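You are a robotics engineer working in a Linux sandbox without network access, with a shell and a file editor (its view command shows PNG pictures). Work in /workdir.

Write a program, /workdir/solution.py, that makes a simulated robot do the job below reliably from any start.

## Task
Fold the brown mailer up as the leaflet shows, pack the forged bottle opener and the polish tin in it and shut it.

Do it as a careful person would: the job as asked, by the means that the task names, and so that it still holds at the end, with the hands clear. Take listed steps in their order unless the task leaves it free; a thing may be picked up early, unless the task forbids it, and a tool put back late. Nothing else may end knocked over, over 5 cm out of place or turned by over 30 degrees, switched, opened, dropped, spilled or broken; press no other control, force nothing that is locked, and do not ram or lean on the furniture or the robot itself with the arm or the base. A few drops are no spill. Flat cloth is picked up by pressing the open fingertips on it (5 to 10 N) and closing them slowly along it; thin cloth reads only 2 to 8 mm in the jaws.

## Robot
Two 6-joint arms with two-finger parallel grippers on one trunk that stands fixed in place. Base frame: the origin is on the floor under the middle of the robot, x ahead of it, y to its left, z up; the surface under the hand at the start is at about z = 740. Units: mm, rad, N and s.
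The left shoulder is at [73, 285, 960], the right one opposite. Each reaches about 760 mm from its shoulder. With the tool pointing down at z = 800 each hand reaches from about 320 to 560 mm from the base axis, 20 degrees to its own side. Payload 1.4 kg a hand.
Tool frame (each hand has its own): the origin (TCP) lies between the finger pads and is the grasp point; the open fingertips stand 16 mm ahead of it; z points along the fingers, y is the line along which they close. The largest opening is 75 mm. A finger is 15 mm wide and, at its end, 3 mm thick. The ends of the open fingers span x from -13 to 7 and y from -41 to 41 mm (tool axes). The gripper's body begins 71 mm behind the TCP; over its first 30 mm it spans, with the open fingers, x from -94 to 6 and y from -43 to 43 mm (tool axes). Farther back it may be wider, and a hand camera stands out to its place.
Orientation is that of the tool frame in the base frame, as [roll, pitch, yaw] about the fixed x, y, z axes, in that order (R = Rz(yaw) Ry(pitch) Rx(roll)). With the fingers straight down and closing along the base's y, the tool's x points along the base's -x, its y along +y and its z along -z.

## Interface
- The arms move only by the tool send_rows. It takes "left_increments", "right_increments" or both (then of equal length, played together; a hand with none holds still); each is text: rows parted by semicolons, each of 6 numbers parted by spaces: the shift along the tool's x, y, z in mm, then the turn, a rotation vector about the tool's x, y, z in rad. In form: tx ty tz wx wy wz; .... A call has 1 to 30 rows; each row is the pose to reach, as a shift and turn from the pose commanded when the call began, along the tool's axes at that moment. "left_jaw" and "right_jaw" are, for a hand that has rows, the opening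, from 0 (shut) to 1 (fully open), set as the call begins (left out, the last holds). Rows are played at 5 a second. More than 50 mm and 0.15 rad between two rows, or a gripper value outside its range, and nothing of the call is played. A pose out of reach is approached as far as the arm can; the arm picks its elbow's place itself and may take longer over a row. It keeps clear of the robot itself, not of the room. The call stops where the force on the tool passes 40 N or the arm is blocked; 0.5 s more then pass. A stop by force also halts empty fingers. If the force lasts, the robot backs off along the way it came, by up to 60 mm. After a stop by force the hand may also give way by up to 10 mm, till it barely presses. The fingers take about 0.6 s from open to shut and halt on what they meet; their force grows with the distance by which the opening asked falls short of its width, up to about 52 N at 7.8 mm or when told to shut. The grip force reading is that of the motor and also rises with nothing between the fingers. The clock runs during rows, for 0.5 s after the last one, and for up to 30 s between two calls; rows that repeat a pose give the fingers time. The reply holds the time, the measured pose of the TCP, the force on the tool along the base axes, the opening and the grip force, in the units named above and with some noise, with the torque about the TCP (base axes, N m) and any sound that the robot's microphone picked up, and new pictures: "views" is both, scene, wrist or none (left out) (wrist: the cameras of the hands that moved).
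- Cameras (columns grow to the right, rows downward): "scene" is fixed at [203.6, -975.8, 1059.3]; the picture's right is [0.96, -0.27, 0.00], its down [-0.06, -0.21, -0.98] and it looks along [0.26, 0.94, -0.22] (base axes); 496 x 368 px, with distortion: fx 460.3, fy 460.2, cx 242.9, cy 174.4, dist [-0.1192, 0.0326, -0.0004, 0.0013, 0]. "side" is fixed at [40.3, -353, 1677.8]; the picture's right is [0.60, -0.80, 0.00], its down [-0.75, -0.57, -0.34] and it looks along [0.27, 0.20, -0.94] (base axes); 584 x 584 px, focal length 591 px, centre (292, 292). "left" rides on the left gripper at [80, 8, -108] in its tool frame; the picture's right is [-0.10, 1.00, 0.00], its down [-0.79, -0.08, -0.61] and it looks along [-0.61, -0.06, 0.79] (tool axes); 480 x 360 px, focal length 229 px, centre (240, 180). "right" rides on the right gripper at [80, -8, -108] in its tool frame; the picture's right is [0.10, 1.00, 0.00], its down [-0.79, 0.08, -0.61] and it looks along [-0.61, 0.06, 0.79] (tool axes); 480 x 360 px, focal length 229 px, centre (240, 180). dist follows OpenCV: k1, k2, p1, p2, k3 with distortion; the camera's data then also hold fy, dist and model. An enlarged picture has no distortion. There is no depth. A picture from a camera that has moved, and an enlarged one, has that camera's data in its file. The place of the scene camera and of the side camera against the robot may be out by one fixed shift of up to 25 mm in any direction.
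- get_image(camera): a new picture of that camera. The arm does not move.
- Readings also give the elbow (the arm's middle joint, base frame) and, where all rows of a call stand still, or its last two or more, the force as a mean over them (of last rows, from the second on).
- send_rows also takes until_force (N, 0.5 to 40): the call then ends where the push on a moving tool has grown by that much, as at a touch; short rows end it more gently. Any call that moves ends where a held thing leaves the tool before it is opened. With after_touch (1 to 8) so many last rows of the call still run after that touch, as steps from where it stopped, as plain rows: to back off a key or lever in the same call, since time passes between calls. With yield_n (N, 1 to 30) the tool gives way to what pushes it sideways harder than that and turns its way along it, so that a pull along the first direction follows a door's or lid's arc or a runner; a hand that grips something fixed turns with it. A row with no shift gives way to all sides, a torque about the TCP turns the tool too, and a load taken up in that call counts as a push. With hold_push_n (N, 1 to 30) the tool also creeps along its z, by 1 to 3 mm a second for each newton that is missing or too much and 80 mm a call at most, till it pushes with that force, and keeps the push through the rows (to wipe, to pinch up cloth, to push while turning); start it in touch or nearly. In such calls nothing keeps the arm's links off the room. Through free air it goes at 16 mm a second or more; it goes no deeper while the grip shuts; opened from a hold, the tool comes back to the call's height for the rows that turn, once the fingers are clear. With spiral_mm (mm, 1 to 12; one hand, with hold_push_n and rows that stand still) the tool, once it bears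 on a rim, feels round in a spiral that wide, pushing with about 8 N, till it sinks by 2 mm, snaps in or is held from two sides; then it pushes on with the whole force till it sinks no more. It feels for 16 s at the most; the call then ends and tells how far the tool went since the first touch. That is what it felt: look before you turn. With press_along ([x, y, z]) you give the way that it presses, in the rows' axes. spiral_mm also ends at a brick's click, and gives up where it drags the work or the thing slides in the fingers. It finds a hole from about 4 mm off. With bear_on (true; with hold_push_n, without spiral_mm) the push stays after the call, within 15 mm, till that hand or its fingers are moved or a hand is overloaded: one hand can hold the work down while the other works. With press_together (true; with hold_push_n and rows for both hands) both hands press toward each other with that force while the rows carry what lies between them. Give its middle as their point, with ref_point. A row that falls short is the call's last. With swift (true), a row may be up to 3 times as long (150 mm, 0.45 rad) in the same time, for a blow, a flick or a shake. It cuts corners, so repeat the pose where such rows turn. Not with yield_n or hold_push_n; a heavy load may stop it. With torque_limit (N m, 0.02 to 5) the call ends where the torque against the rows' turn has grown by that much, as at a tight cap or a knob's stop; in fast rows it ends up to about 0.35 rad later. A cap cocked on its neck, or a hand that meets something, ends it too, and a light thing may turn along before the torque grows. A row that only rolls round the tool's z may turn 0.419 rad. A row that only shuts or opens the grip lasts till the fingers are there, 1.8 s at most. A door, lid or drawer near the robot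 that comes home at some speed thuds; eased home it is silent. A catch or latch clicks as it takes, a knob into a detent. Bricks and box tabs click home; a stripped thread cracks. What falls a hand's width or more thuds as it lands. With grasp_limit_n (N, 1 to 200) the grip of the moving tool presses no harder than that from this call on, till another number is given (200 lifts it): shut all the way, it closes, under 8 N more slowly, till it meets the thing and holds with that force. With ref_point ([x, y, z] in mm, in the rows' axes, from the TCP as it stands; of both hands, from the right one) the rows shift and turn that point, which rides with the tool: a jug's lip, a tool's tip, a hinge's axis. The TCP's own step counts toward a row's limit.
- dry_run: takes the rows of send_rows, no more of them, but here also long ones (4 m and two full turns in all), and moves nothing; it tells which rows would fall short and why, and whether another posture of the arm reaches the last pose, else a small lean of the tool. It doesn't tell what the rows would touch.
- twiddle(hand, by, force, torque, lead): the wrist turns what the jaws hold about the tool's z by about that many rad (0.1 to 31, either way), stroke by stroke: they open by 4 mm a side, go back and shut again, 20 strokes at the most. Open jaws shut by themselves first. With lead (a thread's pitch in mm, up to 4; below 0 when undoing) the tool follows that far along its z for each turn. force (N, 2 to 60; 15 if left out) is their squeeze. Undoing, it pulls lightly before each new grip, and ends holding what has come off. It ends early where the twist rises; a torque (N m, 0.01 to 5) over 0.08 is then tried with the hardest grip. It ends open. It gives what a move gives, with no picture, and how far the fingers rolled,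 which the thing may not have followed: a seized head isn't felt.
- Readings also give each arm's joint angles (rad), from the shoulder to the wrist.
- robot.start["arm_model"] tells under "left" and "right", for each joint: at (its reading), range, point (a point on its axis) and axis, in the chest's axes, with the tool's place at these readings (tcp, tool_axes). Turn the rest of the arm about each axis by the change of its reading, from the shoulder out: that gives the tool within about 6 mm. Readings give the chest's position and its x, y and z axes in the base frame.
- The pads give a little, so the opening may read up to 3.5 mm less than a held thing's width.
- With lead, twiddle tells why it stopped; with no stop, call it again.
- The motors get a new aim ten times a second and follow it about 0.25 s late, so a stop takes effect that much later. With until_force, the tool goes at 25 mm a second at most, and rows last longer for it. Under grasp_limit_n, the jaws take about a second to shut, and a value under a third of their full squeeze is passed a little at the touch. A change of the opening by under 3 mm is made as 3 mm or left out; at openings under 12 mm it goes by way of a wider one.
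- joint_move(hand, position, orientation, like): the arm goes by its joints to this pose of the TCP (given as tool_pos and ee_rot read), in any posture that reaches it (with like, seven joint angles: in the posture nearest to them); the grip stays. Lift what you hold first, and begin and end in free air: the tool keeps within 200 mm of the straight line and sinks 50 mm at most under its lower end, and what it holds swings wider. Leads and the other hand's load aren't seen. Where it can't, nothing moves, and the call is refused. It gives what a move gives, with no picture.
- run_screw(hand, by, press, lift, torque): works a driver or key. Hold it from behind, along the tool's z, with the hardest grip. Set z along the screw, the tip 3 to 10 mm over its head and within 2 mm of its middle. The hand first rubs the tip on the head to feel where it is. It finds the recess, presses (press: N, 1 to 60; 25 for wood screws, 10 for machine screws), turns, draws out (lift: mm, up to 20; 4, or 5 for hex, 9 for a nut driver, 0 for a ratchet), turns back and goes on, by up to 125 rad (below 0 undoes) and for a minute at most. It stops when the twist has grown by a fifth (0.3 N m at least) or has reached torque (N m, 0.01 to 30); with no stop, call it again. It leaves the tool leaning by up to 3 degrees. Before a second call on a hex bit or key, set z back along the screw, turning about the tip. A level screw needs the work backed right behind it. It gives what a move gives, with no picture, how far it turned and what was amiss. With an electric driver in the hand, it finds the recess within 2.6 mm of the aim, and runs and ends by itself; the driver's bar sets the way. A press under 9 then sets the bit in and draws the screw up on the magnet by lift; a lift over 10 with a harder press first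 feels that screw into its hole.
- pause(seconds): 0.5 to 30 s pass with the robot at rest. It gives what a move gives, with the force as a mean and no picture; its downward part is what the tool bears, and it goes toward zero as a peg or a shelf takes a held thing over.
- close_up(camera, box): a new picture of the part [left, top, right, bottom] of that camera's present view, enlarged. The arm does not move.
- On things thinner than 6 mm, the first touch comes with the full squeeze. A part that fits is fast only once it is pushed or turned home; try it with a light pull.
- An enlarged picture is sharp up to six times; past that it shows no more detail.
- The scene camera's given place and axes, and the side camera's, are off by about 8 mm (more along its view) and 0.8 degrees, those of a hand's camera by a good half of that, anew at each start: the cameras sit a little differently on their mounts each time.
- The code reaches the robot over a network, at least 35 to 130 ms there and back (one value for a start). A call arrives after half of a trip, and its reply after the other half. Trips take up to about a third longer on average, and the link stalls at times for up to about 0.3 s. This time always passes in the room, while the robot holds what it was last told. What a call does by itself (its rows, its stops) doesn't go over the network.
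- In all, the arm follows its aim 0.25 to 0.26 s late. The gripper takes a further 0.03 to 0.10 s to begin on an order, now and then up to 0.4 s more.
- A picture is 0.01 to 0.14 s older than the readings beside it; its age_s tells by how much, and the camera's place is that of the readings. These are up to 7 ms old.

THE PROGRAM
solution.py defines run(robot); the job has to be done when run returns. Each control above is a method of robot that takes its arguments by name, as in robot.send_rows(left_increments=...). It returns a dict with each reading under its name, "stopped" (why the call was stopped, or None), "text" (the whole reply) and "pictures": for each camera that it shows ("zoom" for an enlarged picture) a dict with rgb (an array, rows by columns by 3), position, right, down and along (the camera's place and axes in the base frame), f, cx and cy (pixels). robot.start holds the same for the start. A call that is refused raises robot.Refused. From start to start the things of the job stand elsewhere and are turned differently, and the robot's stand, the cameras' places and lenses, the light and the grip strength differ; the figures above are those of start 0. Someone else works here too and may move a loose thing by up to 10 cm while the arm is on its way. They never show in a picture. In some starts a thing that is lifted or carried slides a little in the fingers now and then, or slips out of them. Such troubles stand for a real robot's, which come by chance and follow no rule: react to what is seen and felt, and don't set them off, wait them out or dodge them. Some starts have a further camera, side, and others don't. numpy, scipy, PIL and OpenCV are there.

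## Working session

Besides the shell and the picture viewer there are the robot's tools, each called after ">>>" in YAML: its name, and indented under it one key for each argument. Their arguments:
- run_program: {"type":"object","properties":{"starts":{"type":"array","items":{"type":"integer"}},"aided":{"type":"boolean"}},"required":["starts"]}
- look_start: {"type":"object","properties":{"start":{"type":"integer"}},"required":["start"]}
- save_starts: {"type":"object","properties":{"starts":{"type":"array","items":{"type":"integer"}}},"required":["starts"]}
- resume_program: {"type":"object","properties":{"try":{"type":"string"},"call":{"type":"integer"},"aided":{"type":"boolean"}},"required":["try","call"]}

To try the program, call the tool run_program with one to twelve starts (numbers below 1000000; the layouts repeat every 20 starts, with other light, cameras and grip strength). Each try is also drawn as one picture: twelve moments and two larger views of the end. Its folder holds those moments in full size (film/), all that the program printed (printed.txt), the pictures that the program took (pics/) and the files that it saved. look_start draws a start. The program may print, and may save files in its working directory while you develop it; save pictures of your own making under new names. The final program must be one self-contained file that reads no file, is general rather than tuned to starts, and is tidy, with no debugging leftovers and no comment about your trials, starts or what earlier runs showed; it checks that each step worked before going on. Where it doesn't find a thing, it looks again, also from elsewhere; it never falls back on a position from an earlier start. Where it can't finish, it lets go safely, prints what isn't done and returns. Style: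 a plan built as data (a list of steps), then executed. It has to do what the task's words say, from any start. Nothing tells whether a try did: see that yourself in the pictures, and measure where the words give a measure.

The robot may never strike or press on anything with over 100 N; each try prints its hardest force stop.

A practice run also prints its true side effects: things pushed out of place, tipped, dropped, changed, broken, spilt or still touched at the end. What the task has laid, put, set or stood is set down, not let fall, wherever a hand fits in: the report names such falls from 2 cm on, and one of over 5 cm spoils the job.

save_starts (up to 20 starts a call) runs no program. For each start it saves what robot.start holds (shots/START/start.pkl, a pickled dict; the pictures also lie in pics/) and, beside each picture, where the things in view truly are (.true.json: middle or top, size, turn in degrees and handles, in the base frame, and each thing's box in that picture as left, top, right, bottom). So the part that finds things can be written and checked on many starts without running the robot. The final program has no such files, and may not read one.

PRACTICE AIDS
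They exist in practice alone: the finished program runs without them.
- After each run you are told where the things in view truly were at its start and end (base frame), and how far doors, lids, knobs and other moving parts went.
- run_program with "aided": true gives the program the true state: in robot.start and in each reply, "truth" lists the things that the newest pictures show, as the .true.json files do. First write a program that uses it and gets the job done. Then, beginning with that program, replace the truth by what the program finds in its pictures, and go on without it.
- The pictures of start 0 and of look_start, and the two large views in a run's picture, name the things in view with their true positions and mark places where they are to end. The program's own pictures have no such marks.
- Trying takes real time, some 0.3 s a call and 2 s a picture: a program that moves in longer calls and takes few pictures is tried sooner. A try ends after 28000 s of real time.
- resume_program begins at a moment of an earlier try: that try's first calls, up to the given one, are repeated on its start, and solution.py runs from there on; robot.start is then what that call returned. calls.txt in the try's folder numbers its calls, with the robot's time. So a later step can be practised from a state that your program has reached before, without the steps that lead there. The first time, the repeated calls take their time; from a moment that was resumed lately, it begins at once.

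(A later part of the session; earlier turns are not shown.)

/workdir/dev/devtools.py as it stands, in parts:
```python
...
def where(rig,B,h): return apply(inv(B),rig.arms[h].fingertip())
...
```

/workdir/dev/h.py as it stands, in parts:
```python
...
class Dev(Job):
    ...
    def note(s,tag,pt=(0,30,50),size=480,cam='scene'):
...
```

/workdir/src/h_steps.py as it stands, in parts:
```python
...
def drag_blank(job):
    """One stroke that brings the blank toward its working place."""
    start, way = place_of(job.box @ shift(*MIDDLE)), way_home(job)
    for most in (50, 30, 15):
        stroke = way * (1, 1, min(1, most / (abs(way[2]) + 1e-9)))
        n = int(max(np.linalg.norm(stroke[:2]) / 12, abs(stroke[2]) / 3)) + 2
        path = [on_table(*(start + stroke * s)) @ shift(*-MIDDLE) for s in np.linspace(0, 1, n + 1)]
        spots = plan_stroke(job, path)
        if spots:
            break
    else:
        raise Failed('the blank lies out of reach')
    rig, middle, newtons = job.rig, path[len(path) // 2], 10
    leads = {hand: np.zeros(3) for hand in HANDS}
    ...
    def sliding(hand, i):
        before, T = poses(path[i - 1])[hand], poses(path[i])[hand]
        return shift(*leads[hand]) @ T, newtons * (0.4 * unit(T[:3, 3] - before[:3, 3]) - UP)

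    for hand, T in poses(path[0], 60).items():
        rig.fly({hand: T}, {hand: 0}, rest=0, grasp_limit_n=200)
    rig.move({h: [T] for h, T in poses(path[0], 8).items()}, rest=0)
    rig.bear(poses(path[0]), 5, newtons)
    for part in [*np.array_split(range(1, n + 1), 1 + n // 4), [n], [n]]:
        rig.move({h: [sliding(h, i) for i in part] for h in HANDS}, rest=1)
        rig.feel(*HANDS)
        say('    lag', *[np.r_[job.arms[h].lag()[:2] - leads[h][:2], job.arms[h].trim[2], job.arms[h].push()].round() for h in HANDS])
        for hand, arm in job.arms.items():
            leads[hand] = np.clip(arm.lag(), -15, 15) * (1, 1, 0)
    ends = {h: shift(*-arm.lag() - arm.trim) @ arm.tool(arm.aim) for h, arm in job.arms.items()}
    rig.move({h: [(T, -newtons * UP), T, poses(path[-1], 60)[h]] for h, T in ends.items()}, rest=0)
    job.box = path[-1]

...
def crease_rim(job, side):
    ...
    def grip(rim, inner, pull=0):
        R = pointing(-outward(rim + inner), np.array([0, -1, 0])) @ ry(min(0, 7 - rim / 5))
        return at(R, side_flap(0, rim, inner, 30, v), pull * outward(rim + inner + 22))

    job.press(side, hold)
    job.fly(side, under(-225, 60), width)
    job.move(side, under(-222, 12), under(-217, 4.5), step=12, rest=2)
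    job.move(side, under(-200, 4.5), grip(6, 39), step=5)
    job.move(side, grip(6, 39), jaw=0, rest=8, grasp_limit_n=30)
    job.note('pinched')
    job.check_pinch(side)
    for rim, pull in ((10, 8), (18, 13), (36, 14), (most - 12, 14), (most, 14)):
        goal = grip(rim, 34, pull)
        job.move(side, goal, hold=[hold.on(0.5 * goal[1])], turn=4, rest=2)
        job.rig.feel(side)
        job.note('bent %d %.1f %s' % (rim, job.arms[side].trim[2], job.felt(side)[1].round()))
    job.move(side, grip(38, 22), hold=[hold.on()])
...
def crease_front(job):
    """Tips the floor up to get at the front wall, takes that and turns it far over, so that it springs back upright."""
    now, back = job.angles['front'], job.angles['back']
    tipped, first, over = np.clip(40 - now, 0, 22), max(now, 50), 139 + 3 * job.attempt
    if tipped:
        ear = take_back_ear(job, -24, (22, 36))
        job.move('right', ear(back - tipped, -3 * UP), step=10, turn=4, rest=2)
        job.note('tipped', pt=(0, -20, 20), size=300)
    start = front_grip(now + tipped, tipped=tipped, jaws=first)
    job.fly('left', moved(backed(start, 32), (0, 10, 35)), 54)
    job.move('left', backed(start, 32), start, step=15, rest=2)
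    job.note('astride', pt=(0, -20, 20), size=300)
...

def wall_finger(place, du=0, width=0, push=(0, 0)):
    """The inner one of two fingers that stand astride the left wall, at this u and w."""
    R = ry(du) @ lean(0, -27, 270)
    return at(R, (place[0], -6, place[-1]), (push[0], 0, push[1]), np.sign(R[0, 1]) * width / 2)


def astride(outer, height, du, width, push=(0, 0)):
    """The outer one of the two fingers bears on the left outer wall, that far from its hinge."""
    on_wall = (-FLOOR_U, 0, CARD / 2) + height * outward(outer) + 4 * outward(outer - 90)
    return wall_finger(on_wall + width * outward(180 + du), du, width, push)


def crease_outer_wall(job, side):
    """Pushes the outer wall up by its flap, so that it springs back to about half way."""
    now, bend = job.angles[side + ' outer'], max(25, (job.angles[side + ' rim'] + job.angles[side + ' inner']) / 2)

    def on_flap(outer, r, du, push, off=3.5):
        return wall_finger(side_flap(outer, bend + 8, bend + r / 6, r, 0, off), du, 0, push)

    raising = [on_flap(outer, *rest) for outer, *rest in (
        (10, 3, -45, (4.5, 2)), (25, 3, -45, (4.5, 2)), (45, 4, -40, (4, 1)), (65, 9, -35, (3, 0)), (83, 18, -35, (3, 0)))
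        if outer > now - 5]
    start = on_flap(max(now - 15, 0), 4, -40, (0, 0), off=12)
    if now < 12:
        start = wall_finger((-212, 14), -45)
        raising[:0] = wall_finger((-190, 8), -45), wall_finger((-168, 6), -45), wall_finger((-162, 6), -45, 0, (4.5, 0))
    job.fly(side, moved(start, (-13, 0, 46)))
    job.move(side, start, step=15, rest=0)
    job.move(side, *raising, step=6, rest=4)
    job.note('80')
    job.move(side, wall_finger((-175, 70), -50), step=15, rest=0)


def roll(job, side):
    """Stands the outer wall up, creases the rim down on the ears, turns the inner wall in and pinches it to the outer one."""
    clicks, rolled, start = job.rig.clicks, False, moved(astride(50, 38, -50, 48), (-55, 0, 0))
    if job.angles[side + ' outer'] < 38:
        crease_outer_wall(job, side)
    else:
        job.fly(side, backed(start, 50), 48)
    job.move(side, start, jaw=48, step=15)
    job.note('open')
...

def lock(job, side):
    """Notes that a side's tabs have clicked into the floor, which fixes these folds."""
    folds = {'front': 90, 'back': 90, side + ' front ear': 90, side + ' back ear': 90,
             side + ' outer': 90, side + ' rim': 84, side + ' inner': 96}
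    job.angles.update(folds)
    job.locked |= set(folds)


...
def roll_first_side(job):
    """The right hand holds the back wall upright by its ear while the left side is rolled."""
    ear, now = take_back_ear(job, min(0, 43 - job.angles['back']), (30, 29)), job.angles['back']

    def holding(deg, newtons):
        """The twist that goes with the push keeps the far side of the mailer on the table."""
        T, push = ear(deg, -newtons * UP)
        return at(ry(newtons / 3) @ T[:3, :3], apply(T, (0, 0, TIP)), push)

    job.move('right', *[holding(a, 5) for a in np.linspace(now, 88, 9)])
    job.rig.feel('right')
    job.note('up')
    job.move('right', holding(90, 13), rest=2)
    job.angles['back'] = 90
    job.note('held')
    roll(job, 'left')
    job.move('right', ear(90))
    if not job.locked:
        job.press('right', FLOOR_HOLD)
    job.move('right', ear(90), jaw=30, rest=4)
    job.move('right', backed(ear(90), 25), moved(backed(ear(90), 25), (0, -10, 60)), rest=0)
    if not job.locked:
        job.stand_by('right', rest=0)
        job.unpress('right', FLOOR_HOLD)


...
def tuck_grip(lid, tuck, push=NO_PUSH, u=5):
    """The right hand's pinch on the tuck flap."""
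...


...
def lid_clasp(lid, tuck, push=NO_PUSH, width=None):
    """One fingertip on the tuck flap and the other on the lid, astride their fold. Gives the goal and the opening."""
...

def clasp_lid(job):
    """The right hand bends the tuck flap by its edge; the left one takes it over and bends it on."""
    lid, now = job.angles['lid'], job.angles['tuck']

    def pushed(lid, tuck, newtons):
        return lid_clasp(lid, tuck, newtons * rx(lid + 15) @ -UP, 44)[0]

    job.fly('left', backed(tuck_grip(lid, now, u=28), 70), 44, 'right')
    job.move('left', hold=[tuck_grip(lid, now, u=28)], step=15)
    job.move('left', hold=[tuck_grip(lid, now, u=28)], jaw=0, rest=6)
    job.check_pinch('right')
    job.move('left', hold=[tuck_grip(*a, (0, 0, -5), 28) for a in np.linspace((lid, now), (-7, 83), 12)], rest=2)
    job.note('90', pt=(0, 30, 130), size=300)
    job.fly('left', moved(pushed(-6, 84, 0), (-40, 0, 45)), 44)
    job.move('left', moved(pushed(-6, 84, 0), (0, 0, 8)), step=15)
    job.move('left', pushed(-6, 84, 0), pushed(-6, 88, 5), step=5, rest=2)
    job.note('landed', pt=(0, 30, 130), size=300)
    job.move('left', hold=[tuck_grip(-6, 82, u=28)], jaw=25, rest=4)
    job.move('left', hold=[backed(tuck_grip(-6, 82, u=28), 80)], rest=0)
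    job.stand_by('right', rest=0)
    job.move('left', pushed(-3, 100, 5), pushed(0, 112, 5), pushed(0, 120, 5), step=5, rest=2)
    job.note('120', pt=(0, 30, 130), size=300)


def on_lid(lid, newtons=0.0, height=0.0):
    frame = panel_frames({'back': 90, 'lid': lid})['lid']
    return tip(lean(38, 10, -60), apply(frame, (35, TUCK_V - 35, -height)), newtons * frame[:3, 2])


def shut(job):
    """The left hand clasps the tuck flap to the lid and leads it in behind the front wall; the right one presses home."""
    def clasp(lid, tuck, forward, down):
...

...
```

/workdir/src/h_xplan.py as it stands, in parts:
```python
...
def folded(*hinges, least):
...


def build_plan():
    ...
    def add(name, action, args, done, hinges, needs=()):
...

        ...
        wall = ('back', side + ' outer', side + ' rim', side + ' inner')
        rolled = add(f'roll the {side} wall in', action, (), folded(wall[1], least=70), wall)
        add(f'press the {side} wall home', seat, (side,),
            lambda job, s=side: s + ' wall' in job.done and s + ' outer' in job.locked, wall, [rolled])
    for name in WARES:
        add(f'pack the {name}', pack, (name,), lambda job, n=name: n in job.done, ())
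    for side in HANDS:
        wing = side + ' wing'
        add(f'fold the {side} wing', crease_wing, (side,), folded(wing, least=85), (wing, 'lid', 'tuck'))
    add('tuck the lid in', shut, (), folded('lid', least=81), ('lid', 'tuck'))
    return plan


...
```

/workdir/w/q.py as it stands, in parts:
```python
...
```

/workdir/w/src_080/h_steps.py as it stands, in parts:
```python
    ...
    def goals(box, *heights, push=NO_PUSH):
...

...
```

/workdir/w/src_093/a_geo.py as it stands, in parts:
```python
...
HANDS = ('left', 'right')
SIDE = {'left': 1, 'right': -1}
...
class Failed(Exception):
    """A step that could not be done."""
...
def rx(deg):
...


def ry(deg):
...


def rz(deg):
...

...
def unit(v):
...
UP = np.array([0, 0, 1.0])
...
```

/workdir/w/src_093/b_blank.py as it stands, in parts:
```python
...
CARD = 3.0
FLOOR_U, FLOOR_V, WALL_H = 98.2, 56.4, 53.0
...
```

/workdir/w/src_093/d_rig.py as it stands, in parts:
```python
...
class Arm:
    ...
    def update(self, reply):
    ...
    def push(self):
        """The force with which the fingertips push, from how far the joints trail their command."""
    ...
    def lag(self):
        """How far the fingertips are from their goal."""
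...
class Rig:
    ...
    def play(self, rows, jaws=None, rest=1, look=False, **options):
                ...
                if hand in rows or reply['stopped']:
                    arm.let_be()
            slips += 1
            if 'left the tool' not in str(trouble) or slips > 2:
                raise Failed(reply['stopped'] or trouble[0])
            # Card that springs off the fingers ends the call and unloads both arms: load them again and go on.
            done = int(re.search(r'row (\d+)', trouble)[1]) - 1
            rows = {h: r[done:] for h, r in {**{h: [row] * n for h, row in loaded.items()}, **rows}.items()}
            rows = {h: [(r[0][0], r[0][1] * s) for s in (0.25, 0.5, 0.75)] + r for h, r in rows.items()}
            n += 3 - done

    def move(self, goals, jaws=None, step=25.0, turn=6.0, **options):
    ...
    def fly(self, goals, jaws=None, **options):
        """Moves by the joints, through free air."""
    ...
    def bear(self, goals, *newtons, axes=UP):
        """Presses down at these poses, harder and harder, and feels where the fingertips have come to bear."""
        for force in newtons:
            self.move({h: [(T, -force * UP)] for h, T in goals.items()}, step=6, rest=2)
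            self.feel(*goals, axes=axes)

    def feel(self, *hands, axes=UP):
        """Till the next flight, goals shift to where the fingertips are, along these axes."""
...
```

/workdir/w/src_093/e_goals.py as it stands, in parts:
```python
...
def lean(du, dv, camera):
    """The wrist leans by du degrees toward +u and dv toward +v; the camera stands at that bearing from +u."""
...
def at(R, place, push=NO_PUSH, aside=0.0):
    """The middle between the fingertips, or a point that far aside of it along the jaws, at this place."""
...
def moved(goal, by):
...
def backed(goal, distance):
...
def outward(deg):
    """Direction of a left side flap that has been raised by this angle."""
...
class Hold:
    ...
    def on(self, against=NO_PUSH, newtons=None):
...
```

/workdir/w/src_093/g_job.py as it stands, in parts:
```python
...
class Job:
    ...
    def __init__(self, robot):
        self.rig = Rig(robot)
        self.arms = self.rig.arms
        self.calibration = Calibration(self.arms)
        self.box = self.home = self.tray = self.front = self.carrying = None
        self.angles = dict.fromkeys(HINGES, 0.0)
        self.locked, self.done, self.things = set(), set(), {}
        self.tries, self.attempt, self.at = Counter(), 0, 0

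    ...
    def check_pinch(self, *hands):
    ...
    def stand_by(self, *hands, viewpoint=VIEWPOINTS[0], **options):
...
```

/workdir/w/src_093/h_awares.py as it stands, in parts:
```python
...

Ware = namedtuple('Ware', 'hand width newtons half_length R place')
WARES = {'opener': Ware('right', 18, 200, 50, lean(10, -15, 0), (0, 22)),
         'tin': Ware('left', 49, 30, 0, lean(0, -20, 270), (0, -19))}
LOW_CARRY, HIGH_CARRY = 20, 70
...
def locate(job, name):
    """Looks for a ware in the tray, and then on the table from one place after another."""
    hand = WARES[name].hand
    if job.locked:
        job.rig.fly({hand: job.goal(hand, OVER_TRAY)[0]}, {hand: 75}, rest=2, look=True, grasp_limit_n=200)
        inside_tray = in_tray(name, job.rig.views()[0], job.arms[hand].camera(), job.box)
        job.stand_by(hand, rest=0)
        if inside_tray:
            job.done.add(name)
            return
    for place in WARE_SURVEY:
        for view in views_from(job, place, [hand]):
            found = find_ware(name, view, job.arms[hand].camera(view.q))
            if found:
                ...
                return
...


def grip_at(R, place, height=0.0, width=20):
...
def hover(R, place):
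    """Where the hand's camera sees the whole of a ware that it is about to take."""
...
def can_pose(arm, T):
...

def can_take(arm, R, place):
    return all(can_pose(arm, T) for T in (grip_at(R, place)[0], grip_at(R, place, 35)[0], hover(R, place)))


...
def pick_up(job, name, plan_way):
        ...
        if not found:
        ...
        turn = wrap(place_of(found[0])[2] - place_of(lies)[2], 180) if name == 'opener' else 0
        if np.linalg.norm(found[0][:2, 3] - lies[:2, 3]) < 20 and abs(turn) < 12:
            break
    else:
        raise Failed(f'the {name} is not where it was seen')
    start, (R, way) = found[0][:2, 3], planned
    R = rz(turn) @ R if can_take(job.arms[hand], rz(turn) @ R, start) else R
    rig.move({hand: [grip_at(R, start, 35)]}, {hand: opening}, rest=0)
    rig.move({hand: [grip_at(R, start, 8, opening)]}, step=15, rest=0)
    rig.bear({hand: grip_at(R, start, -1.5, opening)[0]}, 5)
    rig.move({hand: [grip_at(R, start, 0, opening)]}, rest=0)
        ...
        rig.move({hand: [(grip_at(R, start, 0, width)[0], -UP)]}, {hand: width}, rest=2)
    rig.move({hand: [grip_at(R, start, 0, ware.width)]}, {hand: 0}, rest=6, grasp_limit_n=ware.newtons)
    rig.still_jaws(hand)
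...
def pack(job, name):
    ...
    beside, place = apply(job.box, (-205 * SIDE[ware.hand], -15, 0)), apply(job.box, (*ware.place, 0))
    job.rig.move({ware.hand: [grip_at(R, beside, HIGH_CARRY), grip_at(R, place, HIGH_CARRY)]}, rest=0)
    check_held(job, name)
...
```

```bash
cd /workdir && cp -r src w/src_094 && python3 - <<'E'
def sub(path,old,new,count=1):
    s=open(path).read(); assert old in s,(path,old); open(path,'w').write(s.replace(old,new,count))
R='src/d_rig.py'; S='src/h_steps.py'; W='src/h_awares.py'; P='src/h_xplan.py'; J='src/g_job.py'
sub(R,"""            rows = {h: [(r[0][0], r[0][1] * s) for s in (0.25, 0.5, 0.75)] + r for h, r in rows.items()}
""","""            rows = {h: [(s * r[0][0] + (1 - s) * self.arms[h].q, s * r[0][1]) for s in (0.25, 0.5, 0.75)] + r
                    for h, r in rows.items()}
""")
sub(R,'''        """Presses down at these poses, harder and harder, and feels where the fingertips have come to bear."""
        for force in newtons:
            self.move({h: [(T, -force * UP)] for h, T in goals.items()}, step=6, rest=2)
            self.feel(*goals, axes=axes)
''','''        """Presses down at these poses, harder and harder, till the fingertips bear on something, and feels where."""
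        for i, force in enumerate(newtons + 4 * newtons[-1:], 1):
            self.move({h: [(T, -force * UP)] for h, T in goals.items()}, step=6, rest=2)
            self.feel(*goals, axes=axes)
            if i >= len(newtons) and all(self.arms[hand].push()[2] < -0.65 * force for hand in goals):
                return
''')
sub(S,"rig.move({h: [sliding(h, i) for i in part] for h in HANDS}, rest=1)","rig.move({h: [sliding(h, i) for i in part] for h in HANDS}, rest=1)")
sub(S,"n = int(max(np.linalg.norm(stroke[:2]) / 12, abs(stroke[2]) / 3)) + 2","n = int(max(np.linalg.norm(stroke[:2]) / 9, abs(stroke[2]) / 2)) + 2")
sub(S,"max(now, 50), 139 + 3 * job.attempt","max(now, 50), 146 if job.attempt else 143")
s=open(S).read()
a=s.index('def wall_finger'); b=s.index('def crease_outer_wall')
s=s[:a]+'''def wall_finger(place, du=0, width=0, push=(0, 0)):
    """The inner one of two fingers that stand astride the left wall, at this u and w."""
    R = ry(du) @ lean(0, -29, 270)
    return at(R, (place[0], -11, place[-1]), (push[0], 0, push[1]), np.sign(R[0, 1]) * width / 2)


def astride(outer, height, du, width, push=(0, 0)):
    """The outer one of the two fingers bears on the left outer wall, that far from its hinge."""
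    on_wall = (-FLOOR_U, 0, CARD / 2) + height * outward(outer) + 2.5 * outward(outer - 90)
    return wall_finger(on_wall + width * outward(180 + du), du, width, push)


'''+s[b:]
a=s.index('def roll(job'); b=s.index('def lock(')
s=s[:a]+'''def turn_inner_wall(job, side):
    """Stands the outer wall up, creases the rim down on the ears and turns the inner wall in."""
    start, gap = moved(astride(50, 38, -50, 48), (-55, 0, 0)), 22 if job.angles[side + ' inner'] < 42 else 18
    if job.angles[side + ' outer'] < 38:
        crease_outer_wall(job, side)
    else:
        job.fly(side, backed(start, 50), 48)
    job.move(side, start, jaw=48, step=15)
    job.note('open')
    job.move(side, astride(50, 38, -50, 48), astride(70, 37, -50, 48, (2, 0)), astride(89, 33, -50, 48, (3, 0)), step=8)
    job.note('upright')
    job.move(side, astride(89, 42, -50, gap))
    job.move(side, astride(89, 42, -50, gap, (3, -2)), jaw=gap, rest=3)
    job.note('narrow')
    job.move(side, astride(89, 37, -50, gap, (4.5, -10)), step=3, rest=4)
    job.note('creased')
    job.move(side, astride(89, 31, -35, gap, (3, -6)), step=4)
    job.note('45')
    job.move(side, astride(89, 27, -22, gap, (3, -4)), step=4)
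    job.note('55')
    job.move(side, astride(89, 20, -10, 30, (2, -2)), astride(89, 14, 0, 30, (1, 0)), jaw=30, step=5)
    job.note('65')


def roll(job, side):
    """Turns the inner wall in, pinches it to the outer one and draws it down till its tabs click into the floor."""
    clicks, rolled = job.rig.clicks, False
    turn_inner_wall(job, side)
    for _ in range(4):
        job.move(side, wall_finger((-92, 15), push=(1, 2)), jaw=0, rest=5)
        job.note('pinched')
        rolled = 6 < job.arms[side].width < 12
        if rolled:
            job.move(side, wall_finger((-94, 14), push=(0, -3)), jaw=12.5, rest=5)
            job.note('eased')
            job.move(side, wall_finger((-94, 10), push=(0, -5)), jaw=9, step=4, rest=4)
            job.note('down')
        if job.rig.clicks > clicks or job.arms[side].width < 6:
            break
        gap = 17 if rolled else 28
        job.move(side, astride(89, 15, 0, gap), jaw=gap, rest=3)
    job.move(side, wall_finger((-95, 24)), jaw=30, rest=4)
    job.move(side, backed(wall_finger((-95, 24)), 60), rest=0)
    job.stand_by(side, rest=0)
    if rolled:
        job.angles.update({side + ' outer': 90, side + ' rim': 84, side + ' inner': 96})
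    if job.rig.clicks > clicks:
        lock(job, side)


'''+s[b:]
s=s.replace("np.linspace(now, 88, 9)])","np.linspace(now, 86, 9)])").replace("holding(90, 13), rest=2)\n    job.angles['back'] = 90","holding(88, 13), rest=2)\n    job.angles['back'] = 90")
a=s.index('def clasp_lid'); b=s.index('def on_lid')
s=s[:a]+'''def clasp_lid(job):
    """The right hand bends the tuck flap by its edge, unless that is creased; the left one takes it over and bends it on."""
    lid, tuck = job.angles['lid'], job.angles['tuck']
    helped = tuck < 60

    def pushed(lid, tuck, newtons):
        return lid_clasp(lid, tuck, newtons * rx(lid + 15) @ -UP, 44)[0]

    if helped:
        job.fly('left', backed(tuck_grip(lid, tuck, u=28), 70), 44, 'right')
        job.move('left', hold=[tuck_grip(lid, tuck, u=28)], step=15)
        job.move('left', hold=[tuck_grip(lid, tuck, u=28)], jaw=0, rest=6)
        job.check_pinch('right')
        job.move('left', hold=[tuck_grip(*a, (0, 0, -5), 28) for a in np.linspace((lid, tuck), (-7, 83), 12)], rest=2)
        job.note('90', pt=(0, 30, 130), size=300)
        lid, tuck = -6, 84
    job.fly('left', moved(pushed(lid, tuck, 0), rx(lid) @ (-40, 0, 45)), 44)
    job.move('left', moved(pushed(lid, tuck, 0), rx(lid) @ (0, 0, 8)), step=15)
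    job.move('left', pushed(lid, tuck, 0), pushed(lid, tuck + 4, 5), step=5, rest=2)
    job.note('landed', pt=(0, 30, 130), size=300)
    if helped:
        job.move('left', hold=[tuck_grip(-6, 82, u=28)], jaw=25, rest=4)
        job.move('left', hold=[backed(tuck_grip(-6, 82, u=28), 80)], rest=0)
        job.stand_by('right', rest=0)
    job.move('left', pushed(lid + 3, 100, 5), pushed(lid + 6, 112, 5), pushed(lid + 6, 120, 5), step=5, rest=2)
    job.note('120', pt=(0, 30, 130), size=300)
    return lid + 6


'''+s[b:]
s=s.replace('''    clasp_lid(job)
    clasp(0, 124, 0, 4)
    clasp(12, 130, 1, 3)
    for bent in (130, 140):
        for lid, tuck in ((35, bent), (55, bent), (67, bent - 3), (74, 116)):
            goal, width = clasp(lid, tuck, 1.5, 1.5)
        if job.arms['left'].lag()[2] > -6:
            break
    else:
        raise Failed('the lid does not go in')
''','''    clasp(clasp_lid(job), 124, 0, 4)
    clasp(12, 130, 1, 3)
    for lid, tuck in ((35, 132), (55, 134), (67, 132), (75, 116)):
        goal, width = clasp(lid, tuck, 1.5, 1.5)
    if job.arms['left'].lag()[2] < -18:
        raise Failed('the lid does not go in')
''')
open(S,'w').write(s)
sub(P,"folded(wing, least=85)","folded(wing, least=77)")
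# wares
sub(W,"""Ware = namedtuple('Ware', 'hand width newtons half_length R place')
WARES = {'opener': Ware('right', 18, 200, 50, lean(10, -15, 0), (0, 22)),
         'tin': Ware('left', 49, 30, 0, lean(0, -20, 270), (0, -19))}""","""Ware = namedtuple('Ware', 'hand width half_length R place')
WARES = {'opener': Ware('right', 18, 50, lean(10, -15, 0), (0, 22)),
         'tin': Ware('left', 49, 0, lean(0, -20, 270), (0, -19))}""")
sub(W,"grasp_limit_n=ware.newtons","grasp_limit_n=30")
sub(W,'''    """Looks for a ware in the tray, and then on the table from one place after another."""
    hand = WARES[name].hand
    if job.locked:
''','''    """Looks for a ware in the tray, if it was brought there, and then on the table from one place after another."""
    hand = WARES[name].hand
    job.stand_by(hand, rest=0)
    if name in job.brought:
''')
sub(W,"""        if np.linalg.norm(found[0][:2, 3] - lies[:2, 3]) < 20 and abs(turn) < 12:
            break
    else:
        raise Failed(f'the {name} is not where it was seen')
    start, (R, way) = found[0][:2, 3], planned
    R = rz(turn) @ R if can_take(job.arms[hand], rz(turn) @ R, start) else R
""","""        start, R, way = found[0][:2, 3], rz(turn) @ planned[0], planned[1]
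        if np.linalg.norm(start - lies[:2, 3]) < 20 and abs(turn) < 12 and can_grip(job.arms[hand], R, start):
            break
    else:
        raise Failed(f'the {name} is not where it was seen')
""")
sub(W,"""def can_take(arm, R, place):
    return all(can_pose(arm, T) for T in (grip_at(R, place)[0], grip_at(R, place, 35)[0], hover(R, place)))
""","""def can_grip(arm, R, place):
    return all(can_pose(arm, grip_at(R, place, height)[0]) for height in (0, 35))


def can_take(arm, R, place):
    \"\"\"Whether the hand can hover over a place and grip there, with some reach to spare.\"\"\"
    farther = place + 8 * unit(np.subtract(place, (60, 300 * SIDE[arm.hand])))
    return can_grip(arm, R, farther) and can_grip(arm, R, place) and can_pose(arm, hover(R, place))
""")
sub(W,"rig.bear({hand: grip_at(R, start, -1.5, opening)[0]}, 5)","rig.bear({hand: grip_at(R, start, -1.5, opening)[0]}, 8)")
sub(W,"""    job.rig.move({ware.hand: [grip_at(R, beside, HIGH_CARRY)""","""    job.brought.add(name)
    job.rig.move({ware.hand: [grip_at(R, beside, HIGH_CARRY)""")
sub(J,"self.locked, self.done, self.things = set(), set(), {}","self.locked, self.done, self.brought, self.things = set(), set(), set(), {}")
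E
./mk.sh dev/all.py && sed -n 1,200p dev/mock.py | head -90
```

```text
"""Kinematic stand-in for the robot: lints a dev program for reach and clearances."""
import sys,pickle,glob,runpy,os,numpy as np
from scipy.spatial.transform import Rotation
G=runpy.run_path('/workdir/solution.py'); globals().update({k:v for k,v in G.items() if not k.startswith('__')})
exec(open('/workdir/dev/clear.py').read())
Dev.felt=lambda s,side,hand=None:(np.zeros(3),np.array([20.,0,0]))
class Mock:
    is_mock=True
    class Refused(Exception): pass
    def __init__(s,r):
        s.q={h:np.delete(r[h+'_joint angles'],2) for h in HANDS}; s.T={h:fk(h,s.q[h]) for h in HANDS}; s.w={h:r[h+'_width'] for h in HANDS}; s.n=0; s.t=0; s.start=s.reply(); s.job=None
    def reply(s):
        r={'stopped':None,'text':'click','pictures':{},'t':s.t}
        for h in HANDS:
            r.update({h+'_tool_pos':s.T[h][:3,3],h+'_ee_rot':Rotation.from_matrix(s.T[h][:3,:3]).as_euler('xyz'),h+'_joint angles':np.insert(s.q[h],2,0),h+'_width':s.w[h],h+'_contact_force':[0,0,0],h+'_finger_force':0})
        return r
    def send_rows(s,**k):
        s.n+=1; rows={h:[np.array(x.split(),float) for x in k[h+'_increments'].split(';')] for h in HANDS if h+'_increments' in k}
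        T0=dict(s.T); worst={}; job=s.job; f=sys._getframe()
        while f and f.f_code.co_name!='play': f=f.f_back
        plan,first=f.f_locals['rows'],0; names=[]
        while f:
            if 'solution' in f.f_code.co_filename: names.append('%s:%d'%(f.f_code.co_name,f.f_lineno))
            f=f.f_back
        for h in rows:
            if h+'_jaw' in k: s.w[h]=max(2.2,k[h+'_jaw']*75)
        for i in range(len(next(iter(rows.values())))):
            s.t+=.2; C={}
            for h in rows:
                T=T0[h]@pose(rotv(rows[h][i][3:]),rows[h][i][:3]); d=inv(s.T[h])@T
                if np.linalg.norm(d[:3,3])>50 or np.linalg.norm(logr(d[:3,:3]))>.15: print(s.n,'ROW TOO LONG',h,i)
                s.T[h]=T; q,e=ik(h,T,s.q[h]); s.q[h]=plan[h][first+i][0]
                if e>1 or joint_room(q)<0.03: worst['reach '+h]=-round(e)
                if job.box is not None and not getattr(job,'blind',0):
                    c=clear(inv(job.box)@job.arms[h].tool(s.q[h]),s.w[h],job.angles,tips=False)
                    if c[0]<2 and c[1]!='finger': key='%s %s/%s'%(h[0],c[1],c[2]); worst[key]=min(worst.get(key,99),c[0])
            S={h:spheres(h,ik(h,s.T[h],s.q[h])[0],s.w[h]) for h in HANDS}
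            for name,d in [('arms',gap(S['left'],S['right']))]+[('plate '+h,plate_gap(S[h])) for h in rows]:
                if d<(26 if name=='arms' else 15): worst[name]=min(worst.get(name,99),round(d))
        s.t+=.6
        for key,v in worst.items():
            K=(' '.join(n for n in names[::-1] if n.split(':')[0] not in('play','move','fly','do','main','run','move_both','fly_both','slide')),key.replace('left ','L').replace('right ','R')); FOUND.setdefault(K,{})[CASE]=v
        return s.reply()
    def __getattr__(s,n): return lambda **k:s.reply()

FOUND={}
r=pickle.load(open('/workdir/shots/0/start.pkl','rb'))
os.makedirs('/tmp/m',exist_ok=True); os.chdir('/tmp/m')
only=sys.argv[1].split(',') if len(sys.argv)>1 and sys.argv[1] else None
CASES=eval(sys.argv[2]) if len(sys.argv)>2 else [(288,390,-12,0,0),(305,410,14,0,0),(296,400,0,25,6),(296,400,0,-25,-6)]
for CASE,(x0,far,dx,dy,dyaw) in enumerate(CASES):
    m=Mock(r); job=Dev(m); m.job=job; job.mock=True; job.tray=on_table(far,0,-90); job.home=on_table(x0,0,-90); job.front=x0-130; job.box=job.home
    FOUND_=dict(FOUND); job.blind=1; job.stand_by(*HANDS); job.blind=0; FOUND.clear(); FOUND.update(FOUND_)
    for step in build_plan():
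        if step.action in (calibrate,locate,park,drag_blank,pack): continue
        job.box=on_table((far if job.angles['back']>20 else x0)+dx,dy,-90+dyaw)
        skip=only and not any(o in step.action.__name__ for o in only); job.blind=skip; before=dict(FOUND)
        try: step.action(job,*step.args)
        except Failed as e:
            import traceback; FOUND.setdefault((' '.join(f'{f.name}:{f.lineno}' for f in traceback.extract_tb(e.__traceback__)[1:-3]),'FAILED '+str(e)[:40]),{})[CASE]=0
            if step.action is lift_side_flap: job.angles.update({step.args[0]+' rim':5,step.args[0]+' inner':22})
        job.look()
        if step.action is lift_side_flap: job.angles[step.args[0]+' inner']=28
        if step.action is crease_rim: job.angles.update({step.args[0]+' rim':20,step.args[0]+' inner':25})
        if step.action is raise_back: job.angles['back']=42
        if skip: FOUND.clear(); FOUND.update(before)
last=None
for (where,key),v in FOUND.items():
    print('' if where==last else '\n'+where,'|',key,','.join('%d'%v[c] if c in v else '.' for c in range(len(CASES))),end=''); last=where
print()
```

```bash
cd /workdir && python3 dev/mock.py roll,shut,crease_front 2>&1 | tail -40 | cut -c1-200; cat w/t7.py | head -30
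```

```text
shut:1947 clasp_lid:1929 | l body/tuck -3,-3,-3,-3
shut:1947 clasp:1943 | l body/tuck -4,-4,-4,-4
shut:1948 clasp:1943 | l body/tuck -6,-6,-6,-6
shut:1950 clasp:1943 | l body/tuck -11,-11,-11,-11
shut:1954 | r motor/tuck -28,-28,-28,-28
shut:1960 | r motor/tuck -26,-26,-26,-26 | r motor/lid -27,-27,-27,-27
shut:1964 | r motor/lid -27,-27,-27,-27 | r motor/tuck -25,-25,-25,-25 | r body/tuck -12,-12,-12,-12
"""Offline: can the wares be parked and the blank be dragged in each layout, also when things have been moved?"""
exec(open('/workdir/w/q.py').read())
import json,glob,time
from multiprocessing import Pool
class J: pass
def case(a):
    s,k=a; rng=np.random.default_rng(s*100+k); T={}
    for f in glob.glob(f'/workdir/shots/{s}/pics/*.true.json')+glob.glob(f'/workdir/shots/{s}/*.true.json'):
        d=json.load(open(f)); d=d if isinstance(d,list) else d.get('things',d)
        for t in d: T[t['name']]=t
    P={n:on_table(*T[m]['centre'][:2],T[m]['yaw']) for n,m in (('box','brown mailer'),('opener','forged bottle opener'),('tin','polish tin'))}
    job=J(); job.arms=ARM; job.box=P['box']; job.locked=set(); job.angles=dict.fromkeys(HINGES,0.)
    reach=apply(job.box,FLAT_POINTS)[:,0]; job.front=reach.min()
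    job.home=on_table(np.clip(reach.max()-240,288,305),0,-90); job.tray=on_table(np.clip(reach.max()-255,390,410),0,-90)
    out=[s,k]; t0=time.time()
    for name in WARES:
        lies=P[name]
        if k:
            a=rng.uniform(0,360); lies=shift(80*cosd(a),80*sind(a))@lies@pose(rz(rng.uniform(-30,30)))
            if room_from(name,lies,apply(job.box,FLAT_POINTS))<25 or lies[0,3]<190: continue
        o=[name,place_of(lies).round()]
        for i in range(4):
            if not in_the_way(job,name,lies) and packing_way(job,name,lies): break
            w=parking_way(job,name,lies)
            if not w: o.append('FAIL'); break
            E=w[1][-1][0]; lies=pose(E[:3,:3]@w[0].T@lies[:3,:3],(*apply(E,(0,0,TIP))[:2],740)); o+=['tilt%d'%np.degrees(np.arccos(-w[0][2,2])),place_of(lies).round()]
        else: o.append('FAIL loop')
        out+=o
    if not k:
        for i in range(8):
```

```bash
cd /workdir && time python3 w/t7.py "[(s,0) for s in range(20)]" 2>&1 | cut -c1-210 | sed -E 's/\. +/ /g;s/\[ +/[/g'
```

```text
0 0 opener [541 -354 -134] tin [397 161 -173] tilt0 [390 375 -173] [(-183, 0, 50), (120, 78, 50)] 8s
1 0 opener [604 -256  82] tilt14 [390 -375  82] tin [615 225 -121] [(-183, 0, 50), (183, 0, 50)] 2s
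2 0 opener [543 -180 -156] tilt15 [390 -375 -156] tin [529 232 66] [(-183, 0, 50), (183, 0, 50)] 2s
3 0 opener [577 -291 169] tilt15 [450 -375 -151] tin [527 222 143] [(-183, 0, 50), (183, 0, 50)] 2s
4 0 opener [582 -356 -98] tin [524 154 -44] tilt0 [390 375 -44] [(-183, 0, 50), (183, 0, 50)] 10s
5 0 opener [511 -217 -103] tilt0 [390 -375 -103] tin [476 359 33] [(-183, 0, 50), (183, 0, 50)] 2s
6 0 opener [523 -261 -133] tin [617 431 -136] tilt14 [390 430 -136] [(104, 175, 50), (-122, 0, 50)] [(55, 240, 50), (55, -80, 50)] [(-55, 240, 50), (183, 0, 50)] [(-120, 78, 50), (183, 0, 50)] 13s
7 0 opener [454 -224 -110] tilt0 [390 -375 -110] tin [462 273 103] tilt0 [390 375 103] [(-183, 0, 50), (183, 0, 50)] 10s
8 0 opener [540 -219 145] tilt0 [390 -375 145] tin [710 210 165] tilt47 [390 430 165] [(-183, 0, 50), (183, 0, 50)] 12s
9 0 opener [564 -407 -67] tilt15 [390 -375 -67] tin [275 334 74] [(-120, 78, 50), (183, 0, 50)] 2s
10 0 opener [425 -325 -113] tilt0 [390 -375 -153] tin [292 208 -74] tilt0 [390 375 -74] [(-120, 78, 50), (183, 0, 50)] 8s
11 0 opener [366 -226 132] tilt0 [390 -375 132] tin [342 327 123] tilt0 [390 375 123] [(120, 78, 50), (-120, -78, 50)] [(55, 240, 50), (55, -80, 50)] [(-55, 240, 50), (183, 0, 50)] [(-183, 0, 50), (183, 0, 50
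12 0 opener [357 -339  31] tilt0 [390 -430  31] tin [316 227 65] tilt0 [390 375 65] [(-183, 0, 50), (120, 78, 50)] 9s
13 0 opener [497 -238 -73] tilt0 [390 -375 -73] tin [622 400  5] tilt14 [390 430  5] [(-183, 0, 50), (183, 0, 50)] 7s
14 0 opener [376 -364 -136] tin [304 308 63] [(-183, 0, 50), (183, 0, 50)] 1s
15 0 opener [337 -317 -11] tin [284 318 -5] [(-183, 0, 50), (120, 78, 50)] 0s
16 0 opener [375 -376 -163] tin [353 273 -117] tilt0 [390 375 -117] [(-183, 0, 50), (183, 0, 50)] 4s
17 0 opener [302 -338 132] tin [478 300 -37] [(-183, 0, 50), (183, 0, 50)] 1s
18 0 opener [204 -232 -86] tilt20 [390 -375 -86] tin [509 340 -7] [(-183, 0, 50), (183, 0, 50)] 1s
19 0 opener [241 -283 164] tilt15 [390 -375 164] tin [398 396 135] [(-183, 0, 50), (120, 78, 50)] 1s
real	0m16.898s
user	0m31.812s
sys	0m0.185s
```

>>> run_program:
  starts: [22,24,25,27,30,33,34,35,36,37,38,39]
  aided: true

```text
start 22: the program ran to its end; ended at 740 s after 325 calls; force stops 0; side effects: none; picture: runs/095_start22/film.png
truly, at the start (base frame, mm): brown mailer middle [340.0, 4.0, 741.0], turned -109.0 degrees; forged bottle opener middle [543.0, -180.0, 750.0], turned -156.0 degrees; brown mailer inside top [344.0, 2.0, 743.0], turned -109.0 degrees; polish tin middle [529.0, 232.0, 750.0], turned 66.0 degrees; brown mailer right inner wall middle [281.0, -171.0, 741.0], turned to 0.0 degrees (shut 90.0, open 0.0); brown mailer left inner wall middle [400.0, 178.0, 741.0], turned to 0.0 degrees (shut 90.0, open 0.0); brown mailer left front ear middle [302.0, 143.0, 741.0], turned to -0.0 degrees (shut 90.0, open 0.0); brown mailer right wall top middle [290.0, -143.0, 741.0], turned to 0.0 degrees (shut 90.0, open 0.0); brown mailer left wall top middle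 [391.0, 150.0, 741.0], turned to 0.0 degrees (shut 90.0, open 0.0); brown mailer right back ear middle [379.0, -136.0, 741.0], turned to 0.0 degrees (shut 90.0, open 0.0); brown mailer right lid wing middle [463.0, -151.0, 741.0], turned to 0.0 degrees (shut 90.0, open 0.0)
truly, at the end (base frame, mm): brown mailer middle [381.0, -12.0, 742.0], turned -92.0 degrees; forged bottle opener middle [382.0, -376.0, 750.0], turned -156.0 degrees; brown mailer inside top [385.0, -12.0, 743.0], turned -92.0 degrees; polish tin middle [529.0, 232.0, 750.0], turned 66.0 degrees; brown mailer right inner wall middle [374.0, -186.0, 765.0], turned to 18.4 degrees (shut 90.0, open 0.0); brown mailer left inner wall middle [387.0, 164.0, 763.0], turned to 17.6 degrees (shut 90.0, open 0.0); brown mailer right wall top middle [375.0, -166.0, 743.0], turned to 31.2 degrees (shut 90.0, open 0.0); brown mailer left front ear middle [350.0, 84.0, 769.0], turned to 88.8 degrees (shut 90.0, open 0.0); brown mailer right front ear middle [343.0, -106.0, 769.0], turned to 88.9 degrees (shut 90.0, open 0.0); brown mailer left wall top middle [386.0, 142.0, 743.0], turned to 27.2 degrees (shut 90.0, open 0.0); brown mailer right outer wall middle [376.0, -137.0, 742.0], turned to 0.0 degrees (shut 90.0, open 0.0); brown mailer left outer wall middle [385.0, 113.0, 741.0], turned to -0.0 degrees (shut 90.0, open 0.0); brown mailer right back ear middle [439.0, -109.0, 776.0], turned to 90.4 degrees (shut 90.0, open 0.0); brown mailer left back ear middle [446.0, 81.0, 776.0], turned to 89.7 degrees (shut 90.0, open 0.0); brown mailer right lid wing middle [521.0, -124.0, 806.0], turned to 0.1 degrees (shut 90.0, open 0.0); brown mailer left lid wing middle [529.0, 89.0, 806.0], turned to 0.1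 degrees (shut 90.0, open 0.0)
truly, parts that move: brown mailer right inner wall turns from 90 (shut) to 0 (open) degrees: 0 at the start, -0.3 to 43.7 on the way, 18.4 at the end; brown mailer left inner wall turns from 90 (shut) to 0 (open) degrees: 0 at the start, -0.5 to 42.6 on the way, 17.6 at the end; brown mailer left front ear turns from 90 (shut) to 0 (open) degrees: -0 at the start, -9.7 to 149.7 on the way, 88.8 at the end; brown mailer right wall top turns from 90 (shut) to 0 (open) degrees: 0 at the start, -0.2 to 66.6 on the way, 31.2 at the end; brown mailer left wall top turns from 90 (shut) to 0 (open) degrees: 0 at the start, -0.3 to 60.1 on the way, 27.2 at the end; brown mailer right back ear turns from 90 (shut) to 0 (open) degrees: 0 at the start, 0 to 155.5 on the way, 90.4 at the end; brown mailer right lid wing turns from 90 (shut) to 0 (open) degrees: 0 at the start, 0 to 0.2 on the way, 0.1 at the end; brown mailer right outer wall turns from 90 (shut) to 0 (open) degrees: -0 at the start, -0.2 to 5.1 on the way, 0 at the end

start 24: the program ran to its end; ended at 1027 s after 473 calls; force stops 0; side effects: none; picture: runs/095_start24/film.png
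truly, at the start (base frame, mm): brown mailer middle [350.0, -43.0, 741.0], turned -95.0 degrees; forged bottle opener middle [582.0, -356.0, 750.0], turned -98.0 degrees; brown mailer inside top [354.0, -43.0, 743.0], turned -95.0 degrees; polish tin middle [524.0, 154.0, 750.0], turned -44.0 degrees; brown mailer right inner wall middle [335.0, -227.0, 741.0], turned to 0.0 degrees (shut 90.0, open 0.0); brown mailer left inner wall middle [365.0, 141.0, 741.0], turned to 0.0 degrees (shut 90.0, open 0.0); brown mailer right wall top middle [337.0, -197.0, 741.0], turned to 0.0 degrees (shut 90.0, open 0.0); brown mailer left wall top middle [362.0, 111.0, 741.0], turned to 0.0 degrees (shut 90.0, open 0.0); brown mailer right outer wall middle [340.0, -168.0, 741.0], turned to -0.0 degrees (shut 90.0, open 0.0)
truly, at the end (base frame, mm): brown mailer middle [383.0, -16.0, 741.0], turned -93.0 degrees; forged bottle opener middle [402.0, -17.0, 753.0], turned -92.0 degrees; brown mailer inside top [387.0, -16.0, 743.0], turned -93.0 degrees; polish tin middle [358.0, -11.0, 753.0], turned -47.0 degrees; brown mailer right wall top middle [378.0, -111.0, 794.0], turned to 91.0 degrees (shut 90.0, open 0.0); brown mailer left wall top middle [388.0, 79.0, 795.0], turned to 89.2 degrees (shut 90.0, open 0.0); brown mailer left front ear middle [356.0, 81.0, 767.0], turned to 89.5 degrees (shut 90.0, open 0.0); brown mailer right front ear middle [346.0, -109.0, 767.0], turned to 89.5 degrees (shut 90.0, open 0.0); brown mailer right outer wall middle [378.0, -114.0, 768.0], turned to 89.5 degrees (shut 90.0, open 0.0); brown mailer left outer wall middle [388.0, 82.0, 768.0], turned to 89.5 degrees (shut 90.0, open 0.0); brown mailer right lid wing middle [378.0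, -103.0, 773.0], turned to 90.7 degrees (shut 90.0, open 0.0); brown mailer right inner wall middle [378.0, -107.0, 768.0], turned to 88.2 degrees (shut 90.0, open 0.0); brown mailer left lid wing middle [387.0, 71.0, 773.0], turned to 90.8 degrees (shut 90.0, open 0.0); brown mailer left inner wall middle [388.0, 75.0, 769.0], turned to 90.0 degrees (shut 90.0, open 0.0); brown mailer right back ear middle [409.0, -113.0, 766.0], turned to 89.5 degrees (shut 90.0, open 0.0); brown mailer left back ear middle [419.0, 77.0, 766.0], turned to 89.5 degrees (shut 90.0, open 0.0)
truly, parts that move: brown mailer right inner wall turns from 90 (shut) to 0 (open) degrees: 0 at the start, 0 to 108.8 on the way, 88.2 at the end; brown mailer left inner wall turns from 90 (shut) to 0 (open) degrees: 0 at the start, -0.4 to 111.2 on the way, 90 at the end; brown mailer right wall top turns from 90 (shut) to 0 (open) degrees: 0 at the start, -0.3 to 98.8 on the way, 91 at the end; brown mailer left wall top turns from 90 (shut) to 0 (open) degrees: 0 at the start, -0.2 to 97.8 on the way, 89.2 at the end; brown mailer right outer wall turns from 90 (shut) to 0 (open) degrees: -0 at the start, -0.2 to 90.5 on the way, 89.5 at the end; brown mailer right front ear turns from 90 (shut) to 0 (open) degrees: -0 at the start, -10.8 to 149.8 on the way, 89.5 at the end; brown mailer right back ear turns from 90 (shut) to 0 (open) degrees: 0 at the start, 0 to 156.2 on the way, 89.5 at the end; brown mailer left front ear turns from 90 (shut) to 0 (open) degrees: -0 at the start, -10.8 to 150.1 on the way, 89.5 at the end

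start 25: the program ran to its end; ended at 1030 s after 489 calls; force stops 0; side effects: none; picture: runs/095_start25/film.png
truly, at the start (base frame, mm): brown mailer middle [343.0, 93.0, 741.0], turned -121.0 degrees; forged bottle opener middle [511.0, -217.0, 750.0], turned -103.0 degrees; brown mailer inside top [346.0, 91.0, 743.0], turned -121.0 degrees; polish tin middle [476.0, 359.0, 750.0], turned 33.0 degrees; brown mailer left front ear middle [333.0, 237.0, 741.0], turned to -0.0 degrees (shut 90.0, open 0.0); brown mailer left outer wall middle [406.0, 200.0, 741.0], turned to -0.0 degrees (shut 90.0, open 0.0); brown mailer left wall top middle [422.0, 226.0, 741.0], turned to 0.0 degrees (shut 90.0, open 0.0); brown mailer front wall middle [271.0, 135.0, 741.0], turned to 0.0 degrees (shut 90.0, open 0.0); brown mailer left inner wall middle [437.0, 251.0, 741.0], turned to 0.0 degrees (shut 90.0, open 0.0); brown mailer left back ear middle [474.0, 154.0, 741.0], turned to 0.0 degrees (shut 90.0, open 0.0); brown mailer back wall middle [414.0, 50.0, 741.0], turned to -0.0 degrees (shut 90.0, open 0.0); brown mailer right front ear middle [211.0, 32.0, 741.0], turned to -0.0 degrees (shut 90.0, open 0.0); brown mailer right outer wall middle [279.0, -15.0, 741.0], turned to -0.0 degrees (shut 90.0, open 0.0); brown mailer left lid wing middle [539.0, 100.0, 741.0], turned to 0.0 degrees (shut 90.0, open 0.0); brown mailer right wall top middle [263.0, -40.0, 741.0], turned to 0.0 degrees (shut 90.0, open 0.0); brown mailer lid middle [484.0, 9.0, 741.0], turned to -0.0 degrees (shut 90.0, open 0.0)
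truly, at the end (base frame, mm): brown mailer middle [385.0, -7.0, 741.0], turned -90.0 degrees; forged bottle opener middle [399.0, -9.0, 753.0], turned -90.0 degrees; brown mailer inside top [389.0, -7.0, 743.0], turned -90.0 degrees; brown mailer left wall top middle [385.0, 88.0, 794.0], turned to 92.4 degrees (shut 90.0, open 0.0); brown mailer right wall top middle [384.0, -103.0, 795.0], turned to 87.4 degrees (shut 90.0, open 0.0); brown mailer left front ear middle [353.0, 88.0, 767.0], turned to 89.5 degrees (shut 90.0, open 0.0); brown mailer right front ear middle [352.0, -102.0, 767.0], turned to 89.5 degrees (shut 90.0, open 0.0); brown mailer left outer wall middle [385.0, 91.0, 768.0], turned to 89.5 degrees (shut 90.0, open 0.0); brown mailer right outer wall middle [384.0, -106.0, 768.0], turned to 89.5 degrees (shut 90.0, open 0.0); brown mailer left lid wing middle [385.0, 79.0, 773.0], turned to 91.9 degrees (shut 90.0, open 0.0); brown mailer left inner wall middle [385.0, 84.0, 768.0], turned to 86.8 degrees (shut 90.0, open 0.0); brown mailer right lid wing middle [384.0, -94.0, 773.0], turned to 90.3 degrees (shut 90.0, open 0.0); brown mailer right inner wall middle [384.0, -99.0, 769.0], turned to 91.8 degrees (shut 90.0, open 0.0); brown mailer left back ear middle [416.0, 88.0, 766.0], turned to 89.5 degrees (shut 90.0, open 0.0); brown mailer right back ear middle [415.0, -103.0, 766.0], turned to 89.5 degrees (shut 90.0, open 0.0); brown mailer lid middle [385.0, -7.0, 792.0], turned to 91.0 degrees (shut 90.0, open 0.0)
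truly, parts that move: brown mailer left front ear turns from 90 (shut) to 0 (open) degrees: -0 at the start, -11 to 150 on the way, 89.5 at the end; brown mailer left outer wall turns from 90 (shut) to 0 (open) degrees: -0 at the start, -0.2 to 90.5 on the way, 89.5 at the end; brown mailer left wall top turns from 90 (shut) to 0 (open) degrees: 0 at the start, -0.3 to 97.8 on the way, 92.4 at the end; brown mailer front wall turns from 90 (shut) to 0 (open) degrees: 0 at the start, 0 to 141.6 on the way, 89 at the end; brown mailer left inner wall turns from 90 (shut) to 0 (open) degrees: 0 at the start, 0 to 107.9 on the way, 86.8 at the end; brown mailer left back ear turns from 90 (shut) to 0 (open) degrees: 0 at the start, 0 to 155.8 on the way, 89.5 at the end; brown mailer back wall turns from 90 (shut) to 0 (open) degrees: -0 at the start, -0.5 to 91.5 on the way, 91.4 at the end; brown mailer right front ear turns from 90 (shut) to 0 (open) degrees: -0 at the start, -11 to 149.4 on the way, 89.5 at the end

start 27: the program ran to its end; ended at 1042 s after 495 calls; force stops 0; side effects: none; picture: runs/095_start27/film.png
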